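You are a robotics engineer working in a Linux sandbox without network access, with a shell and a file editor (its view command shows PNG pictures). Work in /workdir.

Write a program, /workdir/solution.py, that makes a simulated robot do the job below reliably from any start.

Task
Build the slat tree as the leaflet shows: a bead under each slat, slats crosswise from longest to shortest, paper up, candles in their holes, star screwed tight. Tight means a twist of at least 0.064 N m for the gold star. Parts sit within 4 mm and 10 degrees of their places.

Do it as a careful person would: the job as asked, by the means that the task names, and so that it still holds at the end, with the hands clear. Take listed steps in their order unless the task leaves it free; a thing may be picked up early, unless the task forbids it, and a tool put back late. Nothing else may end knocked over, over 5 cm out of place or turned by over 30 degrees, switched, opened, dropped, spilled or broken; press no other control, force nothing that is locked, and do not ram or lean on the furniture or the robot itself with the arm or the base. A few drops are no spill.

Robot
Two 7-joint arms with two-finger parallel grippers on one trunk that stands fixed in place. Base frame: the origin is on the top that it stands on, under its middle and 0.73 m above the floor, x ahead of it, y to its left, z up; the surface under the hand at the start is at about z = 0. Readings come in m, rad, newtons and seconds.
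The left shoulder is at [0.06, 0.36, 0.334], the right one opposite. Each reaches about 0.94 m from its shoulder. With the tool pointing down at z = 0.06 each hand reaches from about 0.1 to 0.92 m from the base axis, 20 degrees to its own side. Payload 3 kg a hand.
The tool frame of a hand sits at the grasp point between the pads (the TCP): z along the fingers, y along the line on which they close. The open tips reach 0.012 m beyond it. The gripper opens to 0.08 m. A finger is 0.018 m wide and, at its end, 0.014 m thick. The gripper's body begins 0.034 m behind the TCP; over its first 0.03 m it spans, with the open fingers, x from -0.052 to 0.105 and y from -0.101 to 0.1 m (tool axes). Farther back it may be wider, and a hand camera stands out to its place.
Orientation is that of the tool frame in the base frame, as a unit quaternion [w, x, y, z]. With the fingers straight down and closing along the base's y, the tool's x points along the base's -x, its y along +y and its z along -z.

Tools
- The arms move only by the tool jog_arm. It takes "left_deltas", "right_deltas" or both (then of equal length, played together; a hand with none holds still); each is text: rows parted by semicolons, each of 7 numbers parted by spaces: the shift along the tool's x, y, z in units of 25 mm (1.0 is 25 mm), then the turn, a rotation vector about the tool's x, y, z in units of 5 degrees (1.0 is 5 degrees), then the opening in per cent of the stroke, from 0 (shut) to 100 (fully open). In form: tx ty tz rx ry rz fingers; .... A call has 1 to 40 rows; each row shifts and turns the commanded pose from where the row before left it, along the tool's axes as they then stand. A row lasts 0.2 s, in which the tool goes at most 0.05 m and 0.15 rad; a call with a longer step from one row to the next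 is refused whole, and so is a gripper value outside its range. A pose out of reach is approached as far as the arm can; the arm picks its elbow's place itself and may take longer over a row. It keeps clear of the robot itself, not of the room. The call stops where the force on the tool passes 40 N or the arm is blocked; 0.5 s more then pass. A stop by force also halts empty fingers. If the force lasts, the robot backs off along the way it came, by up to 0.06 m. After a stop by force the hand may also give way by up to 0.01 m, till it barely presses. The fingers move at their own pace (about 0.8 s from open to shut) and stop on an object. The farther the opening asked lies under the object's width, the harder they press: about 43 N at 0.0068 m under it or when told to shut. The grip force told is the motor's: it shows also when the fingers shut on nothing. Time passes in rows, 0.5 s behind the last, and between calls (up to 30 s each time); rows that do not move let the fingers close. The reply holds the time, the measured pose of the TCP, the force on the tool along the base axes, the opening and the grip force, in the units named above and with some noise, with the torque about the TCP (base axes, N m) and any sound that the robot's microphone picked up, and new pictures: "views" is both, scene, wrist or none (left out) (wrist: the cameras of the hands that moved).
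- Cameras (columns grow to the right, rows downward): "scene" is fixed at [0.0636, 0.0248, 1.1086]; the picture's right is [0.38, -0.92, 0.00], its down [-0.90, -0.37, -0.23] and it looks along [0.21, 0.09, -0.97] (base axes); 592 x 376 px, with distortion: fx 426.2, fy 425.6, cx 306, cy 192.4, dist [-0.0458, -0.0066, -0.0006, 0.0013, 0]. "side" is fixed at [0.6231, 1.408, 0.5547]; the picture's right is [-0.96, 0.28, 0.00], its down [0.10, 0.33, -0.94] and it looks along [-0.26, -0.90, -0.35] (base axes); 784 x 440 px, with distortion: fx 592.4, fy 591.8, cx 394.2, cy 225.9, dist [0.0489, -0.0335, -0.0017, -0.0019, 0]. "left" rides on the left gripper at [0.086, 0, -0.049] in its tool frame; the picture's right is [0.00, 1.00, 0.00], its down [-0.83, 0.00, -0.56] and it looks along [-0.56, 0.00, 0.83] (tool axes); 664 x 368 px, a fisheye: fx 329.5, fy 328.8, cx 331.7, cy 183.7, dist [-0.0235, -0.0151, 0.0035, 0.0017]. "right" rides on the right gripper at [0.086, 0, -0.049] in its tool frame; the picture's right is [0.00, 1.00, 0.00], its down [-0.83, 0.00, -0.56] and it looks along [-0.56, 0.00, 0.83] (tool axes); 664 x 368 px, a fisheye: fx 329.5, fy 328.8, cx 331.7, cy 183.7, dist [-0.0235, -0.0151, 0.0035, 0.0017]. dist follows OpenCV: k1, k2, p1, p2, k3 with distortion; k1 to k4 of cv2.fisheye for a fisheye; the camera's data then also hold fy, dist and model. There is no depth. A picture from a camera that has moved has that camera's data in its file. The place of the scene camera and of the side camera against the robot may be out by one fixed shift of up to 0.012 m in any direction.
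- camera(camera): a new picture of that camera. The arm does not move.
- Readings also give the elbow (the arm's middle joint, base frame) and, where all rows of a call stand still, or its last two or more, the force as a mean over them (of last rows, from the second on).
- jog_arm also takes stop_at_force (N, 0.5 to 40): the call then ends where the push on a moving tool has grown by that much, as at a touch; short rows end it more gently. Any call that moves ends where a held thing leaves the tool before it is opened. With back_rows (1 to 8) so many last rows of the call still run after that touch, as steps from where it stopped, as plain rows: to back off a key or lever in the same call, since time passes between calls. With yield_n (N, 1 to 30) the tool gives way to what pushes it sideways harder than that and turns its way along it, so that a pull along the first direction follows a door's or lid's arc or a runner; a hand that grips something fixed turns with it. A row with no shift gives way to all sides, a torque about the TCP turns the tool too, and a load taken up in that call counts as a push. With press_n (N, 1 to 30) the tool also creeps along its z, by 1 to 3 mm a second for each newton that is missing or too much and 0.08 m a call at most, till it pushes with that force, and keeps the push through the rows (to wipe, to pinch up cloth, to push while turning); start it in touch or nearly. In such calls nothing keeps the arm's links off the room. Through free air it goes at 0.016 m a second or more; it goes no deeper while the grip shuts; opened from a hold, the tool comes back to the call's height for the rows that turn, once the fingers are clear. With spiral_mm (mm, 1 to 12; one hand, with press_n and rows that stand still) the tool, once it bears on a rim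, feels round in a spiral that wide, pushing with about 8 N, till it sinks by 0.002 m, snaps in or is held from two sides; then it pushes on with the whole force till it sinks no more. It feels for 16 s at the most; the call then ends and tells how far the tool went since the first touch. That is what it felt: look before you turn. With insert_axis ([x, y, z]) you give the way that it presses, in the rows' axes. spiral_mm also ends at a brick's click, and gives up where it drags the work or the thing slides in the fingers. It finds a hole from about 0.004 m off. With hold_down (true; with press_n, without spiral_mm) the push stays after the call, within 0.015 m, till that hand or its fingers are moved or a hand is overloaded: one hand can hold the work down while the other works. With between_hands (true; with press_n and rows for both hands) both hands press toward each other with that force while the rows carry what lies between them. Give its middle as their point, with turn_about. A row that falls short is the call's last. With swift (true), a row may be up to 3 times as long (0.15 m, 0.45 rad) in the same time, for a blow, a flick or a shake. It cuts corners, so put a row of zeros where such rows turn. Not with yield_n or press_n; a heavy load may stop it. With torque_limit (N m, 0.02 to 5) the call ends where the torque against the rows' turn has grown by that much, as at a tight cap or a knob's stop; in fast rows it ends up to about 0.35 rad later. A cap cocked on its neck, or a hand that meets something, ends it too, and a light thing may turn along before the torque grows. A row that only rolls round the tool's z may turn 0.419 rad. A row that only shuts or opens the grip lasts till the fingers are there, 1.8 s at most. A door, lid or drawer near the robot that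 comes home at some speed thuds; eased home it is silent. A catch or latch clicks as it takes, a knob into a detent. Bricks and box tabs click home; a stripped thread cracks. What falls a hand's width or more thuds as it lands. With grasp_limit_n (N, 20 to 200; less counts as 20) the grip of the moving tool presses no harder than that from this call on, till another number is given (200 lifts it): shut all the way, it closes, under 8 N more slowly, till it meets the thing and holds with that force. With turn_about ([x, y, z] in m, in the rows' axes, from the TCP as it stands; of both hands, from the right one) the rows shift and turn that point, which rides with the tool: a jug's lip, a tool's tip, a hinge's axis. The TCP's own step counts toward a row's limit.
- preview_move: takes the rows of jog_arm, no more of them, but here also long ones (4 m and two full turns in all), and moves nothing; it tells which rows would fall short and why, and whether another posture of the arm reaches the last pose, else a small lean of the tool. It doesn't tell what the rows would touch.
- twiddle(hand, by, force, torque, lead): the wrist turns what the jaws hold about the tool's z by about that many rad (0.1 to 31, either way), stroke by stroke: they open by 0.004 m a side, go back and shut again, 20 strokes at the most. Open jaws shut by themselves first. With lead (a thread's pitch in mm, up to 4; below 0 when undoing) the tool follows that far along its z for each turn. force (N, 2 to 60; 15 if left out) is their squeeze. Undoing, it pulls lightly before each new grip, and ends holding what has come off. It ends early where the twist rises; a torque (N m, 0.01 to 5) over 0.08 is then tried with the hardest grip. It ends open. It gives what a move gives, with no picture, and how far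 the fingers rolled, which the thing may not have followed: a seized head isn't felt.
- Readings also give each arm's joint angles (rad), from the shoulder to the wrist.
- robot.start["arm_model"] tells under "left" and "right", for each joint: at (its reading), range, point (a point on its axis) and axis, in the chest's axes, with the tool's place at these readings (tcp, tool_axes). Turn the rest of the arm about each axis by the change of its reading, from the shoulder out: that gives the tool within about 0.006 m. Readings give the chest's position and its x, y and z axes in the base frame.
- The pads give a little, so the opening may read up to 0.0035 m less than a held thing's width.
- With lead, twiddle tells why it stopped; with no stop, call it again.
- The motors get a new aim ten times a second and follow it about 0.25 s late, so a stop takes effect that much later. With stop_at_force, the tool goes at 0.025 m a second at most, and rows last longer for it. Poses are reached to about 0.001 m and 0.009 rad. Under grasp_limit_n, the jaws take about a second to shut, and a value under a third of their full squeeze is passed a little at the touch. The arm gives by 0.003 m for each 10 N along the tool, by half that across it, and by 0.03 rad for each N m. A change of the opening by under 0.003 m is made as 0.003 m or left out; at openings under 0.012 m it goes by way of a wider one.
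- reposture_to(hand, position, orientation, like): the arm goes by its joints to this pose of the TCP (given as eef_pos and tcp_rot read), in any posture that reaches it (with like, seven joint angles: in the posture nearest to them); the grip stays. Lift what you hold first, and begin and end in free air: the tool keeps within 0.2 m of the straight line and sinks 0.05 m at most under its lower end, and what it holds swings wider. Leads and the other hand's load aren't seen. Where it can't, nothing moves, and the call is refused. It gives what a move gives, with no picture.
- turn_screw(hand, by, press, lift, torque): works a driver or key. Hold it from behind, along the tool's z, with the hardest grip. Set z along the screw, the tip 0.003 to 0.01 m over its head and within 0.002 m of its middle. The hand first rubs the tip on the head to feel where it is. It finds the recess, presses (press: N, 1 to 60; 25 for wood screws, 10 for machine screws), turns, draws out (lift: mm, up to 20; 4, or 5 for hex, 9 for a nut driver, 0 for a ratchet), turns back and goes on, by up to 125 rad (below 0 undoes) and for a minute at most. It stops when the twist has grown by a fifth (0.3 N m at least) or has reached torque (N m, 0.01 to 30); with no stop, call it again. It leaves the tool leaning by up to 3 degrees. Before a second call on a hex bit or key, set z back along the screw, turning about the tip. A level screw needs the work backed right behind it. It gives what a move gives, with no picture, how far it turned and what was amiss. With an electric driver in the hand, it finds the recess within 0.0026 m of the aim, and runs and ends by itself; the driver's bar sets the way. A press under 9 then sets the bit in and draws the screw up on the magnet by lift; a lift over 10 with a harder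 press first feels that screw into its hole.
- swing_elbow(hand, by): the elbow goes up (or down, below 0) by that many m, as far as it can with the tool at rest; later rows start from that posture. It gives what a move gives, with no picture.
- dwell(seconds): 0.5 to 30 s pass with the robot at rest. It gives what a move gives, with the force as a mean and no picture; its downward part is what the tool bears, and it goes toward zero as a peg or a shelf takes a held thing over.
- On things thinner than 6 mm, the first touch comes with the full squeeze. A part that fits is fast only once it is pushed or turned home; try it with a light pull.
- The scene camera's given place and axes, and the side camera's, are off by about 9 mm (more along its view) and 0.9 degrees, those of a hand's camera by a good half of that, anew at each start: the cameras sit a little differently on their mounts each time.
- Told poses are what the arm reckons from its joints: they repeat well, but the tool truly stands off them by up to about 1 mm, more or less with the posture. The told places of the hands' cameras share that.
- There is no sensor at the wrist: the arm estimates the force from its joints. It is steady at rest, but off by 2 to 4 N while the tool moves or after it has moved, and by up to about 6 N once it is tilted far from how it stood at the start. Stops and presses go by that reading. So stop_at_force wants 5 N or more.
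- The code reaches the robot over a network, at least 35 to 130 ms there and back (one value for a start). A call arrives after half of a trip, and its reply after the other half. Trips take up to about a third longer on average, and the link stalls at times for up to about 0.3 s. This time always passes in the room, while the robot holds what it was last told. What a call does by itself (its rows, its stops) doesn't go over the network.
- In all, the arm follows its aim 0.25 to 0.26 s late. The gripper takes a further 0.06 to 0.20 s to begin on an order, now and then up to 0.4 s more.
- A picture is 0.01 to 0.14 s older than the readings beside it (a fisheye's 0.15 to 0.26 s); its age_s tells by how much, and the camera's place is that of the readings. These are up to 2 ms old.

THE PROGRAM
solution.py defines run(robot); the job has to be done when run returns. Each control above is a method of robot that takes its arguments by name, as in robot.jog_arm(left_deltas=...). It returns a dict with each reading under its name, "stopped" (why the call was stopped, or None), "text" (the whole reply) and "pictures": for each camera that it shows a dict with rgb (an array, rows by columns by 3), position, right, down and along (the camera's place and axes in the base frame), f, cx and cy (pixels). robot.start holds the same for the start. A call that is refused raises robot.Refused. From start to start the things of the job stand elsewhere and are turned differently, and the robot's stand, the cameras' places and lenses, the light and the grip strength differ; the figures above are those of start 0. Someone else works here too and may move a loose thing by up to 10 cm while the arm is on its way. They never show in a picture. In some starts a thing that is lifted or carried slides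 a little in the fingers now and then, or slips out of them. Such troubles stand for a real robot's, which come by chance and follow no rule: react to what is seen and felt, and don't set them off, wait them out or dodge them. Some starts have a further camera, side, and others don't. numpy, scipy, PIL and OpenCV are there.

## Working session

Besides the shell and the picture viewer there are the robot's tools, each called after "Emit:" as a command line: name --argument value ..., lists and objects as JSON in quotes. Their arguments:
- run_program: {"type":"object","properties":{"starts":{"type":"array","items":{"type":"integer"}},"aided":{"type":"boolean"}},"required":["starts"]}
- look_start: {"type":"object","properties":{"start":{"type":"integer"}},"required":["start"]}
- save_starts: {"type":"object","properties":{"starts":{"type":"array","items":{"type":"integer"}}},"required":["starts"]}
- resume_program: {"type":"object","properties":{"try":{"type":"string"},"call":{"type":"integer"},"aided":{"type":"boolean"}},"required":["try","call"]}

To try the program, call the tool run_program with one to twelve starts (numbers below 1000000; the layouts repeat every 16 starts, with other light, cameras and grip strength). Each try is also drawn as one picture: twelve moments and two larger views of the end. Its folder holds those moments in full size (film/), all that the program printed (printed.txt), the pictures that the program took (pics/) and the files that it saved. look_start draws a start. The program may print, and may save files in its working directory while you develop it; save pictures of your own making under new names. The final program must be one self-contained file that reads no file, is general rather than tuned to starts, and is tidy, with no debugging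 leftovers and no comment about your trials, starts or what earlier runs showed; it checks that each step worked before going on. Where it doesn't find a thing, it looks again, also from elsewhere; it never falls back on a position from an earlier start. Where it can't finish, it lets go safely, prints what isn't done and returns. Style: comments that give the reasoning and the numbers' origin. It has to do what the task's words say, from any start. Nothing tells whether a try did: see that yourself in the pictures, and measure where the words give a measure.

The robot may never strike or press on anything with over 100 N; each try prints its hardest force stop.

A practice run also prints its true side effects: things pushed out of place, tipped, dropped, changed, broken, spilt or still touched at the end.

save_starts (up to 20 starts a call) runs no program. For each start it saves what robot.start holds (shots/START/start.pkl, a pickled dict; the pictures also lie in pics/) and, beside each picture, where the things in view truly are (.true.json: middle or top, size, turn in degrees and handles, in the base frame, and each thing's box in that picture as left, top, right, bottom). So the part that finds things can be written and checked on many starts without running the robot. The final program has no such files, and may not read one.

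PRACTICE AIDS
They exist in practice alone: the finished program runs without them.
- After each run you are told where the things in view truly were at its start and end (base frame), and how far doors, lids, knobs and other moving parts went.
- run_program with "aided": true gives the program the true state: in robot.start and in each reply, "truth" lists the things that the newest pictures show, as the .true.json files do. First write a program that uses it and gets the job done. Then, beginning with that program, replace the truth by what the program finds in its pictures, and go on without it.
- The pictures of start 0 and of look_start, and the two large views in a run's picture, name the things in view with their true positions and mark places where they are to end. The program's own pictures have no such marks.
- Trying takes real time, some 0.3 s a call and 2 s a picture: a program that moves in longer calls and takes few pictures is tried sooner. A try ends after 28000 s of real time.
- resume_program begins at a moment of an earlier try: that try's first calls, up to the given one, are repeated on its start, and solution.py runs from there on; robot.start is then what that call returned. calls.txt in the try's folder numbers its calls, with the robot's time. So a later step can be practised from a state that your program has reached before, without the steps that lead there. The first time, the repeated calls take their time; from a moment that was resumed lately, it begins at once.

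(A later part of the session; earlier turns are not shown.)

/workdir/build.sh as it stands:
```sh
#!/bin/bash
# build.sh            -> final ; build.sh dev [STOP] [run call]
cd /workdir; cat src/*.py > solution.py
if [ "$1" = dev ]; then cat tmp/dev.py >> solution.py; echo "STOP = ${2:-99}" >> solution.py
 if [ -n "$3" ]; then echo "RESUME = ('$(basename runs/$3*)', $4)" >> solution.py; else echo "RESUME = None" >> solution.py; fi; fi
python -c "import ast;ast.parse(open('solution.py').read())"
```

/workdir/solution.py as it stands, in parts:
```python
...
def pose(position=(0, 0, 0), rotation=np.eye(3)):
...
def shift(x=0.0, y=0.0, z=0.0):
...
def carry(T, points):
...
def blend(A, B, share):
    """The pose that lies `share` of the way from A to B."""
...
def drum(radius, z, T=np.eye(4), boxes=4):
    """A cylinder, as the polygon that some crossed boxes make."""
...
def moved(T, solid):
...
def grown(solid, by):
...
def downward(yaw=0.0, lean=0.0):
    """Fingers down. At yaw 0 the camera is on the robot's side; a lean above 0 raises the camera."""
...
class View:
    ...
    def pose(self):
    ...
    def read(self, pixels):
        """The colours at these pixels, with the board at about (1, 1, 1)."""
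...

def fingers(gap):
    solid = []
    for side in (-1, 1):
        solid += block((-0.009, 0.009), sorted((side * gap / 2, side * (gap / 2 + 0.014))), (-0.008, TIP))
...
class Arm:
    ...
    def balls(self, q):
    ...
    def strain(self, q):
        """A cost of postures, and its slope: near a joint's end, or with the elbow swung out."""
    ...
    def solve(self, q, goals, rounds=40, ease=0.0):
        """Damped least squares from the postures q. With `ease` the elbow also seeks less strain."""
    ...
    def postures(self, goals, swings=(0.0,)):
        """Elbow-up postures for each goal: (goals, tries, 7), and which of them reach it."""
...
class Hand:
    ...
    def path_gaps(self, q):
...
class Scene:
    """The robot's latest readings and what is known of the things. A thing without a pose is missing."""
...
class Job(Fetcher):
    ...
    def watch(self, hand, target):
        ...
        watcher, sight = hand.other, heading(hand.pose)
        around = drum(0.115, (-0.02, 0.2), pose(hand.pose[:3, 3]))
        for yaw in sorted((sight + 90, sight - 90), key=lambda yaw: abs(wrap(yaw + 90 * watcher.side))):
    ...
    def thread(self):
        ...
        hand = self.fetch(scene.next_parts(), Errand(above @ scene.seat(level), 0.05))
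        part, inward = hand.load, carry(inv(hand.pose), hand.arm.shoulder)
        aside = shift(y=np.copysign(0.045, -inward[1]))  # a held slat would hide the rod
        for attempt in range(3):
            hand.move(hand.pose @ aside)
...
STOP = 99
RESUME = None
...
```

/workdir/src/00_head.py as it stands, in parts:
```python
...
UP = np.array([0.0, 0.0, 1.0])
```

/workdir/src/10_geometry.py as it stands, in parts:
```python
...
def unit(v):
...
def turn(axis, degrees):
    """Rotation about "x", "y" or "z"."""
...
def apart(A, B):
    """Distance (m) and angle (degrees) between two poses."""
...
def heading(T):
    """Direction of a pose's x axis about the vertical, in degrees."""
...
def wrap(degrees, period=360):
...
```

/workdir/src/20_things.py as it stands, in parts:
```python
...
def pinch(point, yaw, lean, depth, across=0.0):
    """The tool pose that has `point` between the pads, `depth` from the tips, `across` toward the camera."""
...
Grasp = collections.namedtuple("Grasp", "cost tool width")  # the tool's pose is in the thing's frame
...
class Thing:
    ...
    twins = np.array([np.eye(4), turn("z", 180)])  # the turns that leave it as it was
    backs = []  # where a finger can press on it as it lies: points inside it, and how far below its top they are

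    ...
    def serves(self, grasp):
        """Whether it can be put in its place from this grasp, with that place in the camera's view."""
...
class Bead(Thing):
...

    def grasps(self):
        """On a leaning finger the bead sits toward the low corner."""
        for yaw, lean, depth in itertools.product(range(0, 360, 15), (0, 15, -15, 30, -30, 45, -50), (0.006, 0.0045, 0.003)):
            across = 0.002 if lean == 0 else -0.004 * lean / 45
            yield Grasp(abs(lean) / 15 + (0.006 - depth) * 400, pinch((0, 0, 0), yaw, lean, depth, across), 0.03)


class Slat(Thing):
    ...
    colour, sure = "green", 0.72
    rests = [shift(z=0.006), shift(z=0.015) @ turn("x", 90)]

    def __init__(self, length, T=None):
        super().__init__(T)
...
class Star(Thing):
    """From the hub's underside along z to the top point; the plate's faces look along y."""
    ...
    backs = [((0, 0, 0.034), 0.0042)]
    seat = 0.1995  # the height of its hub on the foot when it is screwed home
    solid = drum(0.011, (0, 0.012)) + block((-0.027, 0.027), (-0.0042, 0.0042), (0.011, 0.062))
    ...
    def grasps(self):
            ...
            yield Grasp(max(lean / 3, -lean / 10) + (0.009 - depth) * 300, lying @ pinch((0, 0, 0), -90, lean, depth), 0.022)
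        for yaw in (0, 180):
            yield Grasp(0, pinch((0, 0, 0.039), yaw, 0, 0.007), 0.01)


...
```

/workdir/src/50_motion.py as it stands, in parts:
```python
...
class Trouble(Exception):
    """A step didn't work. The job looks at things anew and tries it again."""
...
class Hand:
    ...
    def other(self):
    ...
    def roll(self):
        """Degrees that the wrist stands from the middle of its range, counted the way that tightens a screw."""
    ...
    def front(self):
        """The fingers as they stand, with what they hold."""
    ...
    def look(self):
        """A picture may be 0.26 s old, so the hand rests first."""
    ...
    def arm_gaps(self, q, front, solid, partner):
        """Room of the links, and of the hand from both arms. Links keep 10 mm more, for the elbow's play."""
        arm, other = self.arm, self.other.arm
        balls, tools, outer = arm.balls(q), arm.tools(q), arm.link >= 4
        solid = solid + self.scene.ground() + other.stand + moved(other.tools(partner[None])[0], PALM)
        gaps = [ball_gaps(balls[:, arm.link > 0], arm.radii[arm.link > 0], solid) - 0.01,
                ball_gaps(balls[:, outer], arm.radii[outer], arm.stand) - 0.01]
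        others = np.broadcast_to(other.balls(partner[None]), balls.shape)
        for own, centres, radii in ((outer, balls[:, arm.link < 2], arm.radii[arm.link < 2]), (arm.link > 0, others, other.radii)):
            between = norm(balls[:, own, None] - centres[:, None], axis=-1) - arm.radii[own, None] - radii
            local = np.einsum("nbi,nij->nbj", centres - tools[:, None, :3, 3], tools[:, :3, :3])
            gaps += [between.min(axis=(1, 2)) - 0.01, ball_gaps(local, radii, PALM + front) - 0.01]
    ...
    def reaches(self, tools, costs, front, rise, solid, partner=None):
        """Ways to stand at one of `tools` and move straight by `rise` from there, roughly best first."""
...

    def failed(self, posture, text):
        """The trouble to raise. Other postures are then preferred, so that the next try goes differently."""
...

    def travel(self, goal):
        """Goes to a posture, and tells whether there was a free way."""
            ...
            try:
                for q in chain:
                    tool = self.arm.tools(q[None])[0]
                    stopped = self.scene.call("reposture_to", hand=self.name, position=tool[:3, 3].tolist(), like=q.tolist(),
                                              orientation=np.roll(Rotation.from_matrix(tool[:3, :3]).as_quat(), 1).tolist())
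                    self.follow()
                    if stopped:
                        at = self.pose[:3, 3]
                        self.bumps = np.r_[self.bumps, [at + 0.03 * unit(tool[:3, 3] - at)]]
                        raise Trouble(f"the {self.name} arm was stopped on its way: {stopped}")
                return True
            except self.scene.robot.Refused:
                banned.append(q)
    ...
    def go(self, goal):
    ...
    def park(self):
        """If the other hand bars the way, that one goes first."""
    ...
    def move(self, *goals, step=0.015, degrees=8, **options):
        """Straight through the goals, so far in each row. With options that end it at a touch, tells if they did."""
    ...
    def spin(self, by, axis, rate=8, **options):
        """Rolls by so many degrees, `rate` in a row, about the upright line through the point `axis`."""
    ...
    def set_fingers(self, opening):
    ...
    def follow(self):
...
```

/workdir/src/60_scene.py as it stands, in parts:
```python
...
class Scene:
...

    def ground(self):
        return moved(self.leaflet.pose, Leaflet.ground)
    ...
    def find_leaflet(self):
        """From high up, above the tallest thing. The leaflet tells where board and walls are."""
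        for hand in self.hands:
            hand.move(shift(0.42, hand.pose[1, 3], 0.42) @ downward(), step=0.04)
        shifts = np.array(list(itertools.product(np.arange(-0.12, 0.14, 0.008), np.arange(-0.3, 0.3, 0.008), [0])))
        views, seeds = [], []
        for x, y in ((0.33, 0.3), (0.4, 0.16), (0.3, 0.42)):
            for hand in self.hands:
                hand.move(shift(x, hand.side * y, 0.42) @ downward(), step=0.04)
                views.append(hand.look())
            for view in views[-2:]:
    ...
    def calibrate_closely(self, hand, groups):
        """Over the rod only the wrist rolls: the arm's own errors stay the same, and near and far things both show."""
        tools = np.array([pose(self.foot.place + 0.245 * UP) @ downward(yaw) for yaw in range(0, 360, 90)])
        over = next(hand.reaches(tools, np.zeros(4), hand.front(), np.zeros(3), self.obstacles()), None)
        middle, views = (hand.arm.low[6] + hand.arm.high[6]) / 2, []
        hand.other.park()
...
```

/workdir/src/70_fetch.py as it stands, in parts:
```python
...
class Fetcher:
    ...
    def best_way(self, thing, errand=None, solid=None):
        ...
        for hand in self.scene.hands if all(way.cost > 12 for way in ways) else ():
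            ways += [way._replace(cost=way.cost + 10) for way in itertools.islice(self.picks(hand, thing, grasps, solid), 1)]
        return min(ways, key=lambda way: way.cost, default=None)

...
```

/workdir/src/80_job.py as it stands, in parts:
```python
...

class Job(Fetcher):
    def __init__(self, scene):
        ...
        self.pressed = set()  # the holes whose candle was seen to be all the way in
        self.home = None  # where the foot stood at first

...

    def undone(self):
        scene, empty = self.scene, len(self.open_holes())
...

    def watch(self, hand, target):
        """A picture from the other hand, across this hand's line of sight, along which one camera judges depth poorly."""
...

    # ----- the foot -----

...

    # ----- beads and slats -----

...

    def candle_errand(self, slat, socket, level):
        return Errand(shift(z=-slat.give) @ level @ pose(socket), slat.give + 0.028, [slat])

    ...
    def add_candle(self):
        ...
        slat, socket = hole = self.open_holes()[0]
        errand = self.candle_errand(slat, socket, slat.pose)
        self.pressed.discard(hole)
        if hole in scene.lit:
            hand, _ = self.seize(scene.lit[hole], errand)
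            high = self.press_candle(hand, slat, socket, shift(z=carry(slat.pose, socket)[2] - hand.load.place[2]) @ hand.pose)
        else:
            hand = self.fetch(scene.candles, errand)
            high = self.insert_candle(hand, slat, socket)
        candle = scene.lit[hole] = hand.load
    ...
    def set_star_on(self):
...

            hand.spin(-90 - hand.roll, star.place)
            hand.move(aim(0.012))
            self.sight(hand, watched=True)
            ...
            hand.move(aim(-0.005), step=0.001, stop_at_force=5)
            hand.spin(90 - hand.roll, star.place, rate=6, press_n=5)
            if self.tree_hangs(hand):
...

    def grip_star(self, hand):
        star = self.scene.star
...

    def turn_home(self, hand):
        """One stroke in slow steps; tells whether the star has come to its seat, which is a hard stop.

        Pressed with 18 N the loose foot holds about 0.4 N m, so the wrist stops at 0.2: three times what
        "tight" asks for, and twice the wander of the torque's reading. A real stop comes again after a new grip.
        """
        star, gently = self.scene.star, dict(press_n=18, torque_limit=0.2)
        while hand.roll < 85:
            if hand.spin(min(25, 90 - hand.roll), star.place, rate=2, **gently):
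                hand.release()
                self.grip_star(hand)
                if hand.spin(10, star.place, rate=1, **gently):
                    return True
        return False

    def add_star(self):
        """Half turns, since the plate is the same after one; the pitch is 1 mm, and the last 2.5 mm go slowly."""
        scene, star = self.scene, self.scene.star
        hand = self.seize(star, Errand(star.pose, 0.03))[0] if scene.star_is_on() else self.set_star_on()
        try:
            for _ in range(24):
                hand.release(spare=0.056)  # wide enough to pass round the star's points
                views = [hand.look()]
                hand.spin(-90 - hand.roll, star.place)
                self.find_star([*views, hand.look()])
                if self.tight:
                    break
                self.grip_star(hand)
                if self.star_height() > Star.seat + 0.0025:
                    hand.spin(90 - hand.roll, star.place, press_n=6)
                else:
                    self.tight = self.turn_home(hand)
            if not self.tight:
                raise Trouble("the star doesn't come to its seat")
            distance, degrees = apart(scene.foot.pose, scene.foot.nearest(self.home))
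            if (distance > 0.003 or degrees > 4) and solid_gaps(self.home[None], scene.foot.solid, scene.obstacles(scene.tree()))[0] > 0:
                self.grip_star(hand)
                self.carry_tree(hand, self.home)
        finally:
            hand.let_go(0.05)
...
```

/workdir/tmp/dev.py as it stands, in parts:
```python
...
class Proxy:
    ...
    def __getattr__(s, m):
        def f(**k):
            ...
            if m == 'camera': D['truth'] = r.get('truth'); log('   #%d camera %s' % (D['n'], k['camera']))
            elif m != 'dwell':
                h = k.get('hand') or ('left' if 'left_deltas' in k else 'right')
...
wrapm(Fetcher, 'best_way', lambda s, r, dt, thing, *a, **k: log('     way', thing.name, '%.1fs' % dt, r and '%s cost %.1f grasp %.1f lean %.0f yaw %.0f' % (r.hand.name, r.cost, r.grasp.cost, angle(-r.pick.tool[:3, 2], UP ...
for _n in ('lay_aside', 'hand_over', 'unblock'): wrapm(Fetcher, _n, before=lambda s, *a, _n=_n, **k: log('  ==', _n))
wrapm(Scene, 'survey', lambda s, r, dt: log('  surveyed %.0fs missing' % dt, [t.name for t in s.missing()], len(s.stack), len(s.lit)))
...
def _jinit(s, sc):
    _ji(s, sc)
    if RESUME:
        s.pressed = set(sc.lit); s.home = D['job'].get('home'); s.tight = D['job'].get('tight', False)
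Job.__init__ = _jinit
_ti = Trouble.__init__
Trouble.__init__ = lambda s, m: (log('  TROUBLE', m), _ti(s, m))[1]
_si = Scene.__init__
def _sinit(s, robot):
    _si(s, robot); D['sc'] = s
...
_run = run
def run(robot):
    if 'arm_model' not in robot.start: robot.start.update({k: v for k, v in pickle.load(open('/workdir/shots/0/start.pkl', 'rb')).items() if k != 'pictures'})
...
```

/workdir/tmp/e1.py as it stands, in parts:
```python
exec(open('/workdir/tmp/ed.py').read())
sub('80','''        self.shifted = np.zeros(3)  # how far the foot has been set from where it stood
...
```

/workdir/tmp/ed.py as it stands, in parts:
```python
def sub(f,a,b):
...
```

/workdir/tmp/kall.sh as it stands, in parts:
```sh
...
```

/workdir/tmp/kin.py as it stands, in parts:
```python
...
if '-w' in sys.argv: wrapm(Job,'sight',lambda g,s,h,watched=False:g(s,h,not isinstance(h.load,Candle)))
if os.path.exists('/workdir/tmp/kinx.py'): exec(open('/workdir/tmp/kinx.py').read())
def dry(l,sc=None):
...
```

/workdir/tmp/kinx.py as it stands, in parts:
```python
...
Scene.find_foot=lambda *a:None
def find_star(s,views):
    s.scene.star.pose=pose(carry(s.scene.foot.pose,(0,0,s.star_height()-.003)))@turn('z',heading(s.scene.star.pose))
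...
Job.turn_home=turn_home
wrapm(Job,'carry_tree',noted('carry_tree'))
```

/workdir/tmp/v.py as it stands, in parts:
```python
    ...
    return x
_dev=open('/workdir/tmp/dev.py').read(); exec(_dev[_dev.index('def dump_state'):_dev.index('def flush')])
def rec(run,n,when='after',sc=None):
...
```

```bash
cd /workdir && sed -i "s/elif m != 'dwell':/elif m not in ('dwell', 'preview_move'):/" tmp/dev.py && ./build.sh dev && cat tmp/x2.py >> solution.py && cat > tmp/q.py <<'EOF'
exec(open('/workdir/tmp/v.py').read())
for s in (24,8,0,1,6):
  sc=Scene(FakeRobot(s)); 
  for h in sc.hands[1:]:
    q=h.q[None]; print(s,h.name,h.pose[:3,3],h.q,'elbow',sc.readings[h.name+'_elbow'])
    T=h.pose
    for goal in (shift(.42,h.pose[1,3],.42)@downward(),shift(.33,h.side*.3,.42)@downward()):
        for k in np.linspace(0,1,8)[1:]: q,ok=h.arm.solve(q,blend(T,goal,k)[None],rounds=6)
        T=goal; B=h.arm.balls(q)[0]; print('    ',q[0],'ymin %.3f'%(B[:,1]-h.arm.radii).min(),'elbow',B[11])
    q=h.arm.postures(T[None])[0][0]; B=h.arm.balls(q)[0]; print('   canon',q[0],'ymin %.3f'%(B[:,1]-h.arm.radii).min(),B[11])
EOF
python tmp/q.py
```

```text
24 right [ 0.56 -0.07  0.29] [ 0.44  0.12  0.09  2.04 -0.01  0.98  0.53] elbow [0.1659, -0.3022, 0.6369]
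     [ 0.51 -0.32  0.15  2.18  0.05  1.28  0.63] ymin -0.483 elbow [ 0.04 -0.36  0.66]
     [ 0.37 -0.93 -0.11  2.61 -0.09  1.46  0.32] ymin -0.555 elbow [-0.13 -0.44  0.59]
   canon [ 0.22 -0.92  0.    2.61  0.    1.45  0.22] ymin -0.518 [-0.14 -0.4   0.59]
8 right [ 0.49 -0.01  0.29] [ 0.62  0.06  0.08  2.11 -0.01  0.97  0.7 ] elbow [0.139, -0.2961, 0.644]
     [ 0.65 -0.18  0.11  2.04  0.02  1.28  0.76] ymin -0.478 elbow [ 0.07 -0.34  0.66]
     [ 0.47 -0.94 -0.18  2.61 -0.14  1.47  0.38] ymin -0.578 elbow [-0.12 -0.47  0.59]
   canon [ 0.22 -0.92  0.    2.61  0.    1.45  0.22] ymin -0.518 [-0.14 -0.4   0.59]
0 right [ 0.64 -0.21  0.35] [ 0.16  0.14  0.09  1.85 -0.01  1.15  0.26] elbow [0.1842, -0.332, 0.6351]
     [ 0.22 -0.55  0.13  2.37  0.07  1.31  0.32] ymin -0.490 elbow [-0.03 -0.37  0.65]
     [ 0.19 -0.92  0.02  2.61  0.02  1.45  0.2 ] ymin -0.511 elbow [-0.14 -0.4   0.59]
   canon [ 0.22 -0.92  0.    2.61  0.    1.45  0.22] ymin -0.518 [-0.14 -0.4   0.59]
1 right [ 0.54 -0.12  0.34] [ 0.39 -0.03  0.08  2.08  0.    1.09  0.46] elbow [0.1252, -0.3271, 0.6518]
     [ 0.44 -0.4   0.13  2.26  0.05  1.28  0.54] ymin -0.485 elbow [ 0.01 -0.37  0.66]
     [ 0.34 -0.93 -0.08  2.61 -0.07  1.46  0.29] ymin -0.546 elbow [-0.13 -0.43  0.59]
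   canon [ 0.22 -0.92  0.    2.61  0.    1.45  0.22] ymin -0.518 [-0.14 -0.4   0.59]
6 right [ 0.55 -0.1   0.32] [ 0.4   0.04  0.09  2.05 -0.    1.05  0.49] elbow [0.144, -0.316, 0.6469]
     [ 0.46 -0.36  0.15  2.22  0.06  1.28  0.58] ymin -0.485 elbow [ 0.02 -0.36  0.66]
     [ 0.35 -0.93 -0.09  2.61 -0.07  1.46  0.3 ] ymin -0.549 elbow [-0.13 -0.44  0.59]
   canon [ 0.22 -0.92 -0.    2.61 -0.    1.45  0.22] ymin -0.518 [-0.14 -0.4   0.59]
```

Emit:
run_program --starts '[0]'

```text
start 0: the program ran to its end; ended at 76 s after 38 calls; force stops 0; side effects: none; picture: runs/036_start0/film.png
truly, at the start (base frame, m): red spacer bead middle [0.317, 0.059, 0.017], turned -56.0 degrees; longest tree slat middle [0.374, 0.5, 0.015], turned -90.0 degrees; red spacer bead middle [0.173, 0.044, 0.012], turned 54.0 degrees; extra long tree slat middle [0.173, 0.491, 0.013], turned 82.0 degrees; red spacer bead middle [0.389, 0.136, 0.017], turned 84.0 degrees; long tree slat middle [0.439, 0.49, 0.015], turned -90.0 degrees; red spacer bead middle [0.175, 0.149, 0.013], turned -88.0 degrees; medium tree slat middle [0.322, 0.551, 0.015], turned -97.0 degrees; red spacer bead middle [0.25, -0.069, 0.017], turned -70.0 degrees; short tree slat middle [0.265, -0.199, 0.015], turned 127.0 degrees; red spacer bead middle [0.48, 0.111, 0.017], turned -25.0 degrees; shortest tree slat middle [0.53, 0.531, 0.015], turned 132.0 degrees; wooden peg candle middle [0.404, 0.07, 0.034], turned -90.0 degrees; wooden peg candle middle [0.404, 0.028, 0.034], turned -90.0 degrees; wooden peg candle middle [0.404, -0.014, 0.034], turned -90.0 degrees; wooden peg candle middle [0.404, -0.056, 0.034], turned -90.0 degrees
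truly, at the end (base frame, m): red spacer bead middle [0.317, 0.059, 0.017], turned -56.0 degrees; longest tree slat middle [0.374, 0.5, 0.015], turned -90.0 degrees; red spacer bead middle [0.173, 0.044, 0.012], turned 54.0 degrees; extra long tree slat middle [0.173, 0.491, 0.013], turned 82.0 degrees; red spacer bead middle [0.389, 0.136, 0.017], turned 84.0 degrees; long tree slat middle [0.439, 0.49, 0.015], turned -90.0 degrees; red spacer bead middle [0.175, 0.149, 0.013], turned -88.0 degrees; medium tree slat middle [0.322, 0.551, 0.015], turned -97.0 degrees; red spacer bead middle [0.25, -0.069, 0.017], turned -70.0 degrees; short tree slat middle [0.265, -0.199, 0.015], turned 127.0 degrees; red spacer bead middle [0.48, 0.111, 0.017], turned -25.0 degrees; shortest tree slat middle [0.53, 0.531, 0.015], turned 132.0 degrees; wooden peg candle middle [0.404, 0.07, 0.034], turned -90.0 degrees; wooden peg candle middle [0.404, 0.028, 0.034], turned -90.0 degrees; wooden peg candle middle [0.404, -0.014, 0.034], turned -90.0 degrees; wooden peg candle middle [0.404, -0.056, 0.034], turned -90.0 degrees
```

```bash
cd /workdir && grep -E '^(G|P|R|back)' runs/036_start0/log.txt | sed -E 's/ +/ /g' | cut -c1-330;  grep -E '^T' runs/036_start0/log.txt | head -3
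```

```text
G high [363.3 279.1 341.5] [ 94. 82. 44. 83. -39. 179. -345.] pole 74(b12) hand 200 ostand 331(b23) hand 200 own 549(b16) hand 200 arms 66 (19, 8) hand-arm 110
G mid [332.5 337.8 220.7] [ 117. 117. 18. 47. -23. 174. -346.] pole 31(b12) hand 200 ostand 213(b23) hand 100 own 515(b16) hand 200 arms 49 (19, 6) hand-arm 51
P every row is in reach
G (0, 0, -0.08) None [333. 336.4 141.3] [ 115. 111. 15. 78. -21. 150. -344.] pole 39(b12) hand 200 ostand 161(b23) hand 70 own 497(b16) hand 200 arms 29 (19, 2) hand-arm 72
G (0, 0, 0.1) None [331.6 334.6 240.5] [ 122. 118. 2. 38. -9. 181. -349.] pole 30(b12) hand 200 ostand 229(b23) hand 120 own 520(b16) hand 200 arms 42 (18, 7) hand-arm 50
G (-0.1, 0, 0) None [313.6 337.1 241.5] [ 128. 103. -9. 67. 0. 168. -348.] pole 17(b12) hand 200 ostand 218(b23) hand 121 own 531(b16) hand 200 arms 22 (18, 7) hand-arm 32
G (0, 0, 0.1) None [313.2 335.4 267.5] [ 126. 112. -9. 44. 0. 182. -349.] pole 22(b12) hand 200 ostand 241(b23) hand 125 own 532(b16) hand 200 arms 19 (19, 7) hand-arm 33
G (0.03, -0.1, 0) None [342.3 235.6 267.7] [ 118. 54. -4. 143. -7. 140. -354.] pole 57(b12) hand 200 ostand 265(b23) hand 148 own 514(b16) hand 200 arms 69 (19, 7) hand-arm 104
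G high [383.9 233.9 273.2] [ 78. 85. 74. 111. -88. 183. -356.] pole 107(b12) hand 200 ostand 255(b23) hand 153 own 491(b16) hand 200 arms 63 (19, 7) hand-arm 109
R it found no way there; nothing moved
G mid [383.9 233.9 273.2] [ 78. 85. 74. 111. -88. 183. -356.] pole 107(b12) hand 200 ostand 255(b23) hand 153 own 491(b16) hand 200 arms 63 (19, 7) hand-arm 109
P every row is in reach
G (0, 0, -0.08) None [384.1 235.1 194.7] [ 76. 93. 71. 118. -89. 171. -350.] pole 115(b12) hand 200 ostand 201(b23) hand 125 own 462(b16) hand 200 arms 85 (19, 6) hand-arm 117
G (0, 0, 0.1) None [383.3 234.1 293.6] [ 80. 84. 72. 107. -86. 186. -358.] pole 100(b12) hand 200 ostand 271(b23) hand 185 own 500(b16) hand 200 arms 57 (19, 7) hand-arm 112
G (-0.1, 0, 0) None [293.1 233.9 293.6] [ 59. 111. 142. 122. -126. 214. -326.] pole 143(b16) hand 200 ostand 227(b23) hand 136 own 475(b16) hand 200 arms 10 (19, 7) hand-arm 51
G (0, 0, 0.1) None [293.1 233.6 294.5] [ 59. 111. 142. 122. -126. 214. -327.] pole 143(b16) hand 200 ostand 228(b23) hand 137 own 476(b16) hand 200 arms 10 (19, 7) hand-arm 51
G (0.03, -0.1, 0) None [323.3 133.9 294.7] [ 17. 104. 157. 167. -118. 207. -319.] pole 160(b19) hand 199 ostand 264(b23) hand 158 own 433(b16) hand 200 arms 75 (21, 8) hand-arm 135
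P right hand would fall short: row 13, 14, 15, 16, 17, 18, 19, 20 (row 13: the arm would meet the other arm; short by 0.007 m and 0.0 rad; no clear posture reaches the last pose from here)
G toward None [198.5 267.7 359.5] [126. 28. 11. 163. -3. 124. 137.] pole 13(b16) hand 137 ostand 298(b23) hand 200 own 531(b16) hand 200 arms -10 (21, 9) hand-arm -3
back by reposture True
P right hand would fall short: row 5, 6, 7, 8, 9, 10, 11, 12, 13, 14, 15, 16, 17, 18, 19, 20 (row 5: the arm would meet the other arm; short by 0.01 m and 0.0 rad; no clear posture reaches the last pose from here)
G toward stopped in row 2 (right hand): the arm was blocked; the commanded pose is now the measured one [302.9 277. 325.8] [118. 89. 18. 70. -26. 197. -34.] pole 25(b12) hand 200 ostand 279(b23) hand 200 own 548(b16) hand 200 arms 2 (19, 8) hand-arm 54
back by reposture True
R it found no way there; nothing moved
P right hand would fall short: row 20 (row 20: the arm would meet the other arm; short by 0.008 m and 0.0 rad; no clear posture reaches the last pose from here; it does with the tool turned by [0.0, 0.262, 0.0] rad about the base axes)
G toward None [169.2 242.5 360.3] [126. 18. 14. 176. -3. 120. -16.] pole -17(b16) hand 123 ostand 298(b23) hand 200 own 520(b16) hand 200 arms -24 (21, 9) hand-arm -7
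back by reposture True
T clock: 17.6 left_eef_pos: [-0.2403, 0.7399, 0.4196] left_tcp_rot: [0.002, 0.898, -0.439, 0.001] left_force: [2.0, 0.5, -0.2] left_wrist_torque: [0.06, 0.53, -0.02] left_finger_gap: 0.0801 left_gripper_force: 0.1 left_joint angles: [-2.197, -0.239, -0
T clock: 20.9 left_eef_pos: [-0.2404, 0.7399, 0.4196] left_tcp_rot: [0.002, 0.898, -0.439, 0.001] left_force: [1.8, 0.7, -0.1] left_wrist_torque: [0.04, 0.53, -0.01] left_finger_gap: 0.0801 left_gripper_force: 0.2 left_joint angles: [-2.197, -0.239, -0
T clock: 22.0 left_eef_pos: [-0.2403, 0.7399, 0.4197] left_tcp_rot: [0.002, 0.898, -0.439, 0.001] left_force: [1.8, 0.6, -0.1] left_wrist_torque: [0.05, 0.54, 0.0] left_finger_gap: 0.0801 left_gripper_force: 0.0 left_joint angles: [-2.197, -0.239, -0.0
```

```bash
cd /workdir && cat > tmp/e.py <<'EOF'
exec(open('/workdir/tmp/ed.py').read())
sub('20','''

    def grasps(self):
        for yaw in range(0, 360, 90):
            yield Grasp(0, pinch((0, 0, 0.185), yaw, 0, 0.007), 0.012)
''','\n')
sub('20','''        for yaw in (0, 180):
            yield Grasp(0, pinch((0, 0, 0.039), yaw, 0, 0.007), 0.01)
''','''        yield from self.handles
''')
sub('20','''    seat = 0.1995  #''','''    handles = [Grasp(0, pinch((0, 0, 0.039), yaw, 0, 0.007), 0.01) for yaw in (0, 180)]
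    seat = 0.1995  #''')
sub('20','''    rests = [shift(z=0.006), shift(z=0.015) @ turn("x", 90)]
''','''    rests = [shift(z=0.006), shift(z=0.015) @ turn("x", 90)]
    handles = [Grasp(0, pinch((0, 0, 0), yaw, 0, 0.003), 0.03) for yaw in (0, 180)]
''')
sub('20','''    backs = []  #''','''    handles = []  # the grasps by which the wrist turns it on the rod
    backs = []  #''')
# motion
sub('50','''        """Room of the links, and of the hand from both arms. Links keep 10 mm more, for the elbow's play."""
''','''        """Room of the links, and of the hand from both arms. Links keep 10 mm more, for the elbow's play.

        The robot itself stops some 25 mm from the other arm's shoulder and upper arm.
        """
''')
sub('50','''        for own, centres, radii in ((outer, balls[:, arm.link < 2], arm.radii[arm.link < 2]), (arm.link > 0, others, other.radii)):
''','''        for own, centres, radii in ((outer, balls[:, arm.link < 2], arm.radii[arm.link < 2]),
                                    (arm.link > 0, others, other.radii + 0.03 * (other.link < 2))):
''')
sub('50','''                for q in chain:
                    tool = self.arm.tools(q[None])[0]
                    stopped = self.scene.call("reposture_to", hand=self.name, position=tool[:3, 3].tolist(), like=q.tolist(),
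                                              orientation=np.roll(Rotation.from_matrix(tool[:3, :3]).as_quat(), 1).tolist())
                    self.follow()
                    if stopped:
                        at = self.pose[:3, 3]
                        self.bumps = np.r_[self.bumps, [at + 0.03 * unit(tool[:3, 3] - at)]]
                        raise Trouble(f"the {self.name} arm was stopped on its way: {stopped}")
                return True
''','''                for q in chain:
                    self.reposture(q)
                return True
''')
sub('50','''    def travel(self, goal):''','''    def reposture(self, q):
        tool = self.arm.tools(q[None])[0]
        stopped = self.scene.call("reposture_to", hand=self.name, position=tool[:3, 3].tolist(), like=q.tolist(),
                                  orientation=np.roll(Rotation.from_matrix(tool[:3, :3]).as_quat(), 1).tolist())
        self.follow()
        if stopped:
            at = self.pose[:3, 3]
            self.bumps = np.r_[self.bumps, [at + 0.03 * unit(tool[:3, 3] - at)]]
            raise Trouble(f"the {self.name} arm was stopped on its way: {stopped}")

    def travel(self, goal):''')
sub('50','''    def failed(self, posture, text):''','''    def over(self, point):
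        """The best way to stand straight over a point, or None."""
        tools = np.array([pose(point) @ downward(yaw) for yaw in range(0, 360, 90)])
        return next(self.reaches(tools, np.zeros(4), self.front(), np.zeros(3), self.scene.obstacles()), None)

    def failed(self, posture, text):''')
sub('60','''        tools = np.array([pose(self.foot.place + 0.245 * UP) @ downward(yaw) for yaw in range(0, 360, 90)])
        over = next(hand.reaches(tools, np.zeros(4), hand.front(), np.zeros(3), self.obstacles()), None)
''','''        over = hand.over(self.foot.place + 0.245 * UP)
''')
sub('60','''        """From high up, above the tallest thing. The leaflet tells where board and walls are."""
        for hand in self.hands:
            hand.move(shift(0.42, hand.pose[1, 3], 0.42) @ downward(), step=0.04)
''','''        """The leaflet tells where board and walls are. Till then the hands stay high, and the elbows over the shoulders."""
        for hand in self.hands:
            hand.move(shift(z=0.42 - hand.pose[2, 3]) @ hand.pose, step=0.04)
''')
sub('60','''((0.33, 0.3), (0.4, 0.16), (0.3, 0.42)):
            for hand in self.hands:
                hand.move(shift(x, hand.side * y, 0.42) @ downward(), step=0.04)
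''','''((0.34, 0.35), (0.42, 0.18), (0.46, 0.34)):
            for hand in self.hands:
                hand.reposture(hand.arm.postures((shift(x, hand.side * y, 0.42) @ downward())[None])[0][0, 0])
''')
sub('60','''    def ground(self):''','''    def turn_tree(self, by):
        """Notes a turn of so many degrees, clockwise."""
        pivot = pose(self.foot.place)
        for part in self.tree():
            part.pose = pivot @ turn("z", -by) @ inv(pivot) @ part.pose

    def ground(self):''')
sub('70','''            ways += [way._replace(cost=way.cost + 10) for way in itertools.islice(self.picks(hand, thing, grasps, solid), 1)]
''','''            usual = min((grasp for grasp in grasps if thing.serves(grasp.tool)), key=lambda grasp: grasp.cost)
            for way in itertools.islice(self.picks(hand, thing, grasps, solid), 1):
                ways.append(way._replace(cost=way.cost + (18 if errand and not self.put(hand.other, thing, usual, errand) else 10)))
''')
between('80','    # ----- the foot -----','    # ----- beads and slats','''    # ----- turning the tree on its loose foot -----

    def hover(self):
        """Brings the better hand over the rod, above the star's top, with the fingers wide enough to pass round the star."""
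        ways = [(hand, hand.over(self.scene.foot.place + 0.3 * UP)) for hand in self.scene.hands if not hand.load]
        hand, over = min(ways, key=lambda way: way[1].cost if way[1] else np.inf)
        if over is None:
            raise Trouble("no hand gets over the tree")
        hand.other.park()
        hand.set_fingers(0.066)
        hand.go(over.posture)
        return hand

    def grip_top(self, hand, thing):
        """The star or the top slat, by the handle that needs the smaller turn of the wrist."""
        upright = pose(thing.place) @ turn("z", heading(thing.pose))
        grasp = min(thing.handles, key=lambda grasp: apart(upright @ grasp.tool, hand.pose)[1])
        tool = upright @ grasp.tool
        hand.move(pose(hand.pose[:3, 3], tool[:3, :3]), tool)
        if not hand.take(thing, grasp):
            raise Trouble(f"the fingers missed the {thing.name}")

    def swivel(self, by):
        """Clockwise, by the top slat on the square rod; or by the star, just off the board so that it can't work loose."""
        scene, hand = self.scene, self.hover()
        handle, lift = (scene.star, 0.004) if scene.star_is_on() else (scene.slats[-1], 0)
        hand.spin(-by / 2 - hand.roll, scene.foot.place)
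        scene.fit_tree([hand.look()])
        try:
            self.grip_top(hand, handle)
            hand.move(shift(z=lift) @ hand.pose)
            hand.spin(by, scene.foot.place, rate=4)
            scene.turn_tree(by)
            hand.move(shift(z=-lift) @ hand.pose)
        finally:
            hand.let_go(0.06)
        scene.fit_tree([hand.look()])

    def present(self, slat, socket):
        """Turns the tree if a column or the other arm makes the hole hard to get at. An easy candle costs about 5."""
        scene, candles = self.scene, self.scene.spare(self.scene.candles)

        def effort(by):
            scene.turn_tree(by)
            way = self.best_way(candles[0], self.candle_errand(slat, socket))
            scene.turn_tree(-by)
            return (way.cost if way else 100) + (2 + abs(by) / 45 if by else 0)

        if candles and not scene.holder(candles[0]) and effort(0) > 8:
            by = min((0, 30, -30, 60, -60, 90, -90), key=effort)
            if by:
                self.swivel(by)

''')
sub('80','''    def candle_errand(self, slat, socket, level):
        return Errand(shift(z=-slat.give) @ level @ pose(socket)''','''    def candle_errand(self, slat, socket):
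        return Errand(shift(z=-slat.give) @ slat.pose @ pose(socket)''')
sub('80','''        errand = self.candle_errand(slat, socket, slat.pose)
        self.pressed.discard(hole)
        if hole in scene.lit:
            hand, _ = self.seize(scene.lit[hole], errand)
''','''        self.pressed.discard(hole)
        if hole in scene.lit:
            hand, _ = self.seize(scene.lit[hole], self.candle_errand(slat, socket))
''')
sub('80','''            hand = self.fetch(scene.candles, errand)
''','''            self.present(slat, socket)
            hand = self.fetch(scene.candles, self.candle_errand(slat, socket))
''')
between('80','    def undone(self):','    def watch(self','''    def askew(self):
        """Degrees by which the tree has been turned anticlockwise since the start, if they matter. Half a turn doesn't show."""
        turned = wrap(heading(self.scene.foot.pose) - self.home, 180) if self.home is not None else 0
        return turned if abs(turned) > 7 else 0

    def undone(self):
        scene, parts, empty = self.scene, 12 - len(self.scene.stack), len(self.open_holes())
        return [text for text, left in ((f"{parts} beads and slats aren't on the rod", parts),
                                        (f"{empty} candles aren't in their holes", empty),
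                                        ("the star isn't screwed tight", not (self.tight and scene.star_is_on())),
                                        ("the tree isn't turned as it stood", self.askew())) if left]

    def step(self):
        """The next thing in the leaflet's order."""
        scene = self.scene
        if self.home is None:
            self.home = heading(scene.foot.pose)
        if len(scene.stack) < 12:
            self.make_room()
            self.thread()
        elif self.open_holes():
            self.add_candle()
        elif self.askew() and self.tight == scene.star_is_on():
            self.swivel(self.askew())
        else:
            self.add_star()

''')
sub('80','self.home = None  # where the foot stood at first','self.home = None  # how the foot was turned at first')
between('80','    def grip_star(self, hand):','    def find_star','')
between('80','    def turn_home(self','def run(robot)','''    def turn_home(self, hand):
        """One stroke in slow steps; tells whether the star has come to its seat, which is a hard stop.

        Pressed with 18 N the loose foot holds about 0.4 N m, so the wrist stops at 0.2: three times what
        "tight" asks for, and twice the wander of the torque's reading. A real stop comes again after a new grip.
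        """
        star, gently = self.scene.star, dict(press_n=18, torque_limit=0.2)
        while hand.roll < STROKE[1] - 5:
            if hand.spin(min(25, STROKE[1] - hand.roll), star.place, rate=2, **gently):
                hand.release()
                self.grip_top(hand, star)
                if hand.spin(10, star.place, rate=1, **gently):
                    return True
        return False

    def add_star(self):
        """Half turns, since the plate is the same after one; the pitch is 1 mm, and the last 2.5 mm go slowly."""
        scene, star = self.scene, self.scene.star
        self.tight = False
        hand = self.hover() if scene.star_is_on() else self.set_star_on()
        try:
            for _ in range(24):
                hand.release(spare=0.056)  # wide enough to pass round the star's points
                views = [hand.look()]
                hand.spin(STROKE[0] - hand.roll, star.place)
                self.find_star([*views, hand.look()])
                if self.tight:
                    return
                self.grip_top(hand, star)
                if self.star_height() > Star.seat + 0.0025:
                    hand.spin(STROKE[1] - hand.roll, star.place, press_n=6)
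                else:
                    self.tight = self.turn_home(hand)
            raise Trouble("the star doesn't come to its seat")
        finally:
            hand.let_go(0.05)


''')
sub('80','hand.spin(-90 - hand.roll, star.place)\n            hand.move(aim(0.012))','hand.spin(STROKE[0] - hand.roll, star.place)\n            hand.move(aim(0.012))')
sub('80','hand.spin(90 - hand.roll, star.place, rate=6, press_n=5)','hand.spin(STROKE[1] - hand.roll, star.place, rate=6, press_n=5)')
sub('80','class Job(Fetcher):','''STROKE = (-70, 110)  # the wrist's roll at both ends of a half turn; its range of 164 degrees leaves a quarter turn before it


class Job(Fetcher):''')
sub('/workdir/tmp/kinx.py',"wrapm(Job,'carry_tree',noted('carry_tree'))","wrapm(Job,'swivel',lambda g,s,by:(say('  == swivel %.0f at %d'%(by,len(s.scene.lit))),g(s,by))[1])")
sub('/workdir/tmp/dev.py',"s.home = D['job'].get('home');","s.home = D['job'].get('home'); s.home = heading(s.home) if np.ndim(s.home) else s.home;")
sub('/workdir/tmp/dev.py',"for _n in ('lay_aside',","wrapm(Job, 'swivel', before=lambda s, by: log('  == swivel', by))\nfor _n in ('lay_aside',")
EOF
python tmp/e.py && ./build.sh dev && time tmp/kall.sh 8 6 1 3
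```

```text
1 t=751 cpu=166 == drag 110 mm slat|== laid 110 mm slat [ 79.98 -330.01 6.02]|== laid star [-250.01 -269.99 12.28]|== drag 80 mm slat|== swivel -30 at 2|== swivel 60 at 5|== swivel -30 at 6|== hand_over star
3 t=646 cpu=225 == laid star [-279.86 -210.19 12.29]|== drag 110 mm slat|== laid 110 mm slat [ 80.21 -329.96 6.03]|== hand_over star
6 t=665 cpu=166 take 200 mm slat l lean 36 cost 5.7|== swivel 30 at 0|== swivel -60 at 3|== swivel 60 at 4|== swivel -30 at 6|== hand_over star
8 t=391 cpu=77 == laid bead [-219.85 -270.13 7.51]|HIT jog right [ 40. -11.95 16.5 42. ] [0.27 0.3 0.25]|HIT jog right [ 25. -11.95 40. ] [0.27 0.3 0.25]|== drag 80 mm slat|== swivel 30 at 0|SHORT left 52mm grip_top [0.31 0.28 0.21]|TROUBLE at 12 0 the left hand fell short: out of reach
real	6m34.:00s
user	10m26.991s
sys	0m8.600s
```

```bash
cd /workdir && cat > tmp/e.py <<'EOF'
exec(open('/workdir/tmp/ed.py').read())
between('50','    def over(self, point):','    def failed(self','''    def over(self, point, rise=0.0):
        """The best way to stand straight over a point with room for the wrist to roll, or None."""
        tools = np.array([pose(point) @ downward(yaw) for yaw in range(0, 360, 90)])
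        return next(self.reaches(tools, np.zeros(4), SWEEP, rise * UP, self.scene.obstacles(self.scene.tree())), None)

    def roomiest(self, steps):
        """Of some short steps in the tool's axes, the one that leaves the arm the most room."""
        q, good = self.arm.solve(np.array([self.q] * len(steps)), self.pose @ steps)
        return steps[np.argmax(good + self.path_gaps(q) - 0.01 * self.arm.strain(q)[0])]

''')
sub('40','''

def fingers(gap):''','''SWEEP = drum(0.11, (-0.13, -0.034))  # what it passes through while the wrist rolls


def fingers(gap):''')
sub('80','hand.over(self.scene.foot.place + 0.3 * UP))','hand.over(self.scene.foot.place + 0.195 * UP, 0.1))')
sub('80','around = drum(0.115, (-0.02, 0.2), pose(hand.pose[:3, 3]))','around = moved(hand.pose, grown(SWEEP, 0.005))')
sub('80','''        part, inward = hand.load, carry(inv(hand.pose), hand.arm.shoulder)
        aside = shift(y=np.copysign(0.045, -inward[1]))  # a held slat would hide the rod
''','''        part, aside = hand.load, hand.roomiest([shift(y=0.045), shift(y=-0.045)])  # a held slat would hide the rod
''')
sub('80','effort(0) > 8:','effort(0) > 11:')
sub('/workdir/tmp/dev.py',"""    if RESUME:
        st = pickle.load(open('/workdir/runs/%s/ck.pkl' % RESUME[0], 'rb'))[RESUME[1]]; load_state(s, st); D['n'] = RESUME[1];""","""    if RESUME:
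        def miss(r):
            if 'left_eef_pos' in robot.start: return abs(pickle.load(open('/workdir/runs/%s/ck.pkl' % r[0], 'rb'))[r[1]]['readings']['clock'] - robot.start['clock'])
            try: return norm(np.array(pickle.load(open('/workdir/runs/%s/v%04d.pkl' % r, 'rb'))['pic']['position']) - list(robot.start['pictures'].values())[0]['position'])
            except OSError: return 9
        r = min(RESUME, key=miss); log('RESUME', r, miss(r))
        st = pickle.load(open('/workdir/runs/%s/ck.pkl' % r[0], 'rb'))[r[1]]; load_state(s, st); D['n'] = r[1];""")
EOF
python tmp/e.py; cat > build.sh <<'EOF'
#!/bin/bash
# build.sh            -> final ; build.sh dev [STOP] [run call]...   (several run/call pairs: picked by robot.start)
cd /workdir; cat src/*.py > solution.py
if [ "$1" = dev ]; then cat tmp/dev.py >> solution.py; echo "STOP = ${2:-99}" >> solution.py; shift; shift; R=""
 while [ -n "$1" ]; do R="$R('$(basename runs/$1*)', $2),"; shift; shift; done; echo "RESUME = [$R]" >> solution.py; fi
python -c "import ast;ast.parse(open('solution.py').read())"
EOF
./build.sh dev 18 032_start16 299 032_start19 398 032_start24 339 032_start29 410; tail -2 solution.py; (tmp/kall.sh 8 6 > tmp/k.txt 2>&1 &)
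```

```text
STOP = 18
RESUME = [('032_start16', 299),('032_start19', 398),('032_start24', 339),('032_start29', 410),]
```

Emit:
resume_program --try "032_start16" --call 299 --aided true

```text
start 16: the program ran to its end; ended at 862 s after 173 calls; force stops 0; side effects: none; picture: runs/037_start16/film.png
truly, at the start (base frame, m): red spacer bead middle [0.317, 0.059, 0.017], turned -56.0 degrees; longest tree slat middle [0.374, 0.5, 0.015], turned -90.0 degrees; red spacer bead middle [0.173, 0.044, 0.012], turned 54.0 degrees; extra long tree slat middle [0.173, 0.491, 0.013], turned 82.0 degrees; red spacer bead middle [0.389, 0.136, 0.017], turned 84.0 degrees; long tree slat middle [0.439, 0.49, 0.015], turned -90.0 degrees; red spacer bead middle [0.175, 0.149, 0.013], turned -88.0 degrees; medium tree slat middle [0.322, 0.551, 0.015], turned -97.0 degrees; red spacer bead middle [0.25, -0.069, 0.017], turned -70.0 degrees; short tree slat middle [0.265, -0.199, 0.015], turned 127.0 degrees; red spacer bead middle [0.48, 0.111, 0.017], turned -25.0 degrees; shortest tree slat middle [0.53, 0.531, 0.015], turned 132.0 degrees; wooden peg candle middle [0.404, 0.07, 0.034], turned -90.0 degrees; wooden peg candle middle [0.404, 0.028, 0.034], turned -90.0 degrees; wooden peg candle middle [0.404, -0.014, 0.034], turned -90.0 degrees; wooden peg candle middle [0.404, -0.056, 0.034], turned -90.0 degrees
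truly, at the end (base frame, m): red spacer bead middle [0.359, 0.229, 0.106], turned -80.0 degrees; longest tree slat middle [0.359, 0.229, 0.066], turned -91.0 degrees; red spacer bead middle [0.358, 0.228, 0.16], turned 57.0 degrees; extra long tree slat middle [0.358, 0.229, 0.093], turned -1.0 degrees; long tree slat middle [0.358, 0.229, 0.119], turned -92.0 degrees; red spacer bead middle [0.359, 0.229, 0.133], turned -137.0 degrees; medium tree slat middle [0.359, 0.229, 0.146], turned 179.0 degrees; red spacer bead middle [0.358, 0.229, 0.187], turned -22.0 degrees; short tree slat middle [0.358, 0.229, 0.173], turned -91.0 degrees; red spacer bead middle [0.359, 0.229, 0.079], turned -25.0 degrees; shortest tree slat middle [0.358, 0.229, 0.2], turned 179.0 degrees; wooden peg candle middle [0.356, 0.126, 0.087], turned -56.0 degrees; wooden peg candle middle [0.361, 0.33, 0.086], turned 59.0 degrees; wooden peg candle middle [0.445, 0.226, 0.113], turned 136.0 degrees; wooden peg candle middle [0.356, 0.157, 0.141], turned 128.0 degrees; wooden peg candle middle [0.36, 0.301, 0.142], turned 19.0 degrees
Looking again: the right hand fell short: out of reach
```

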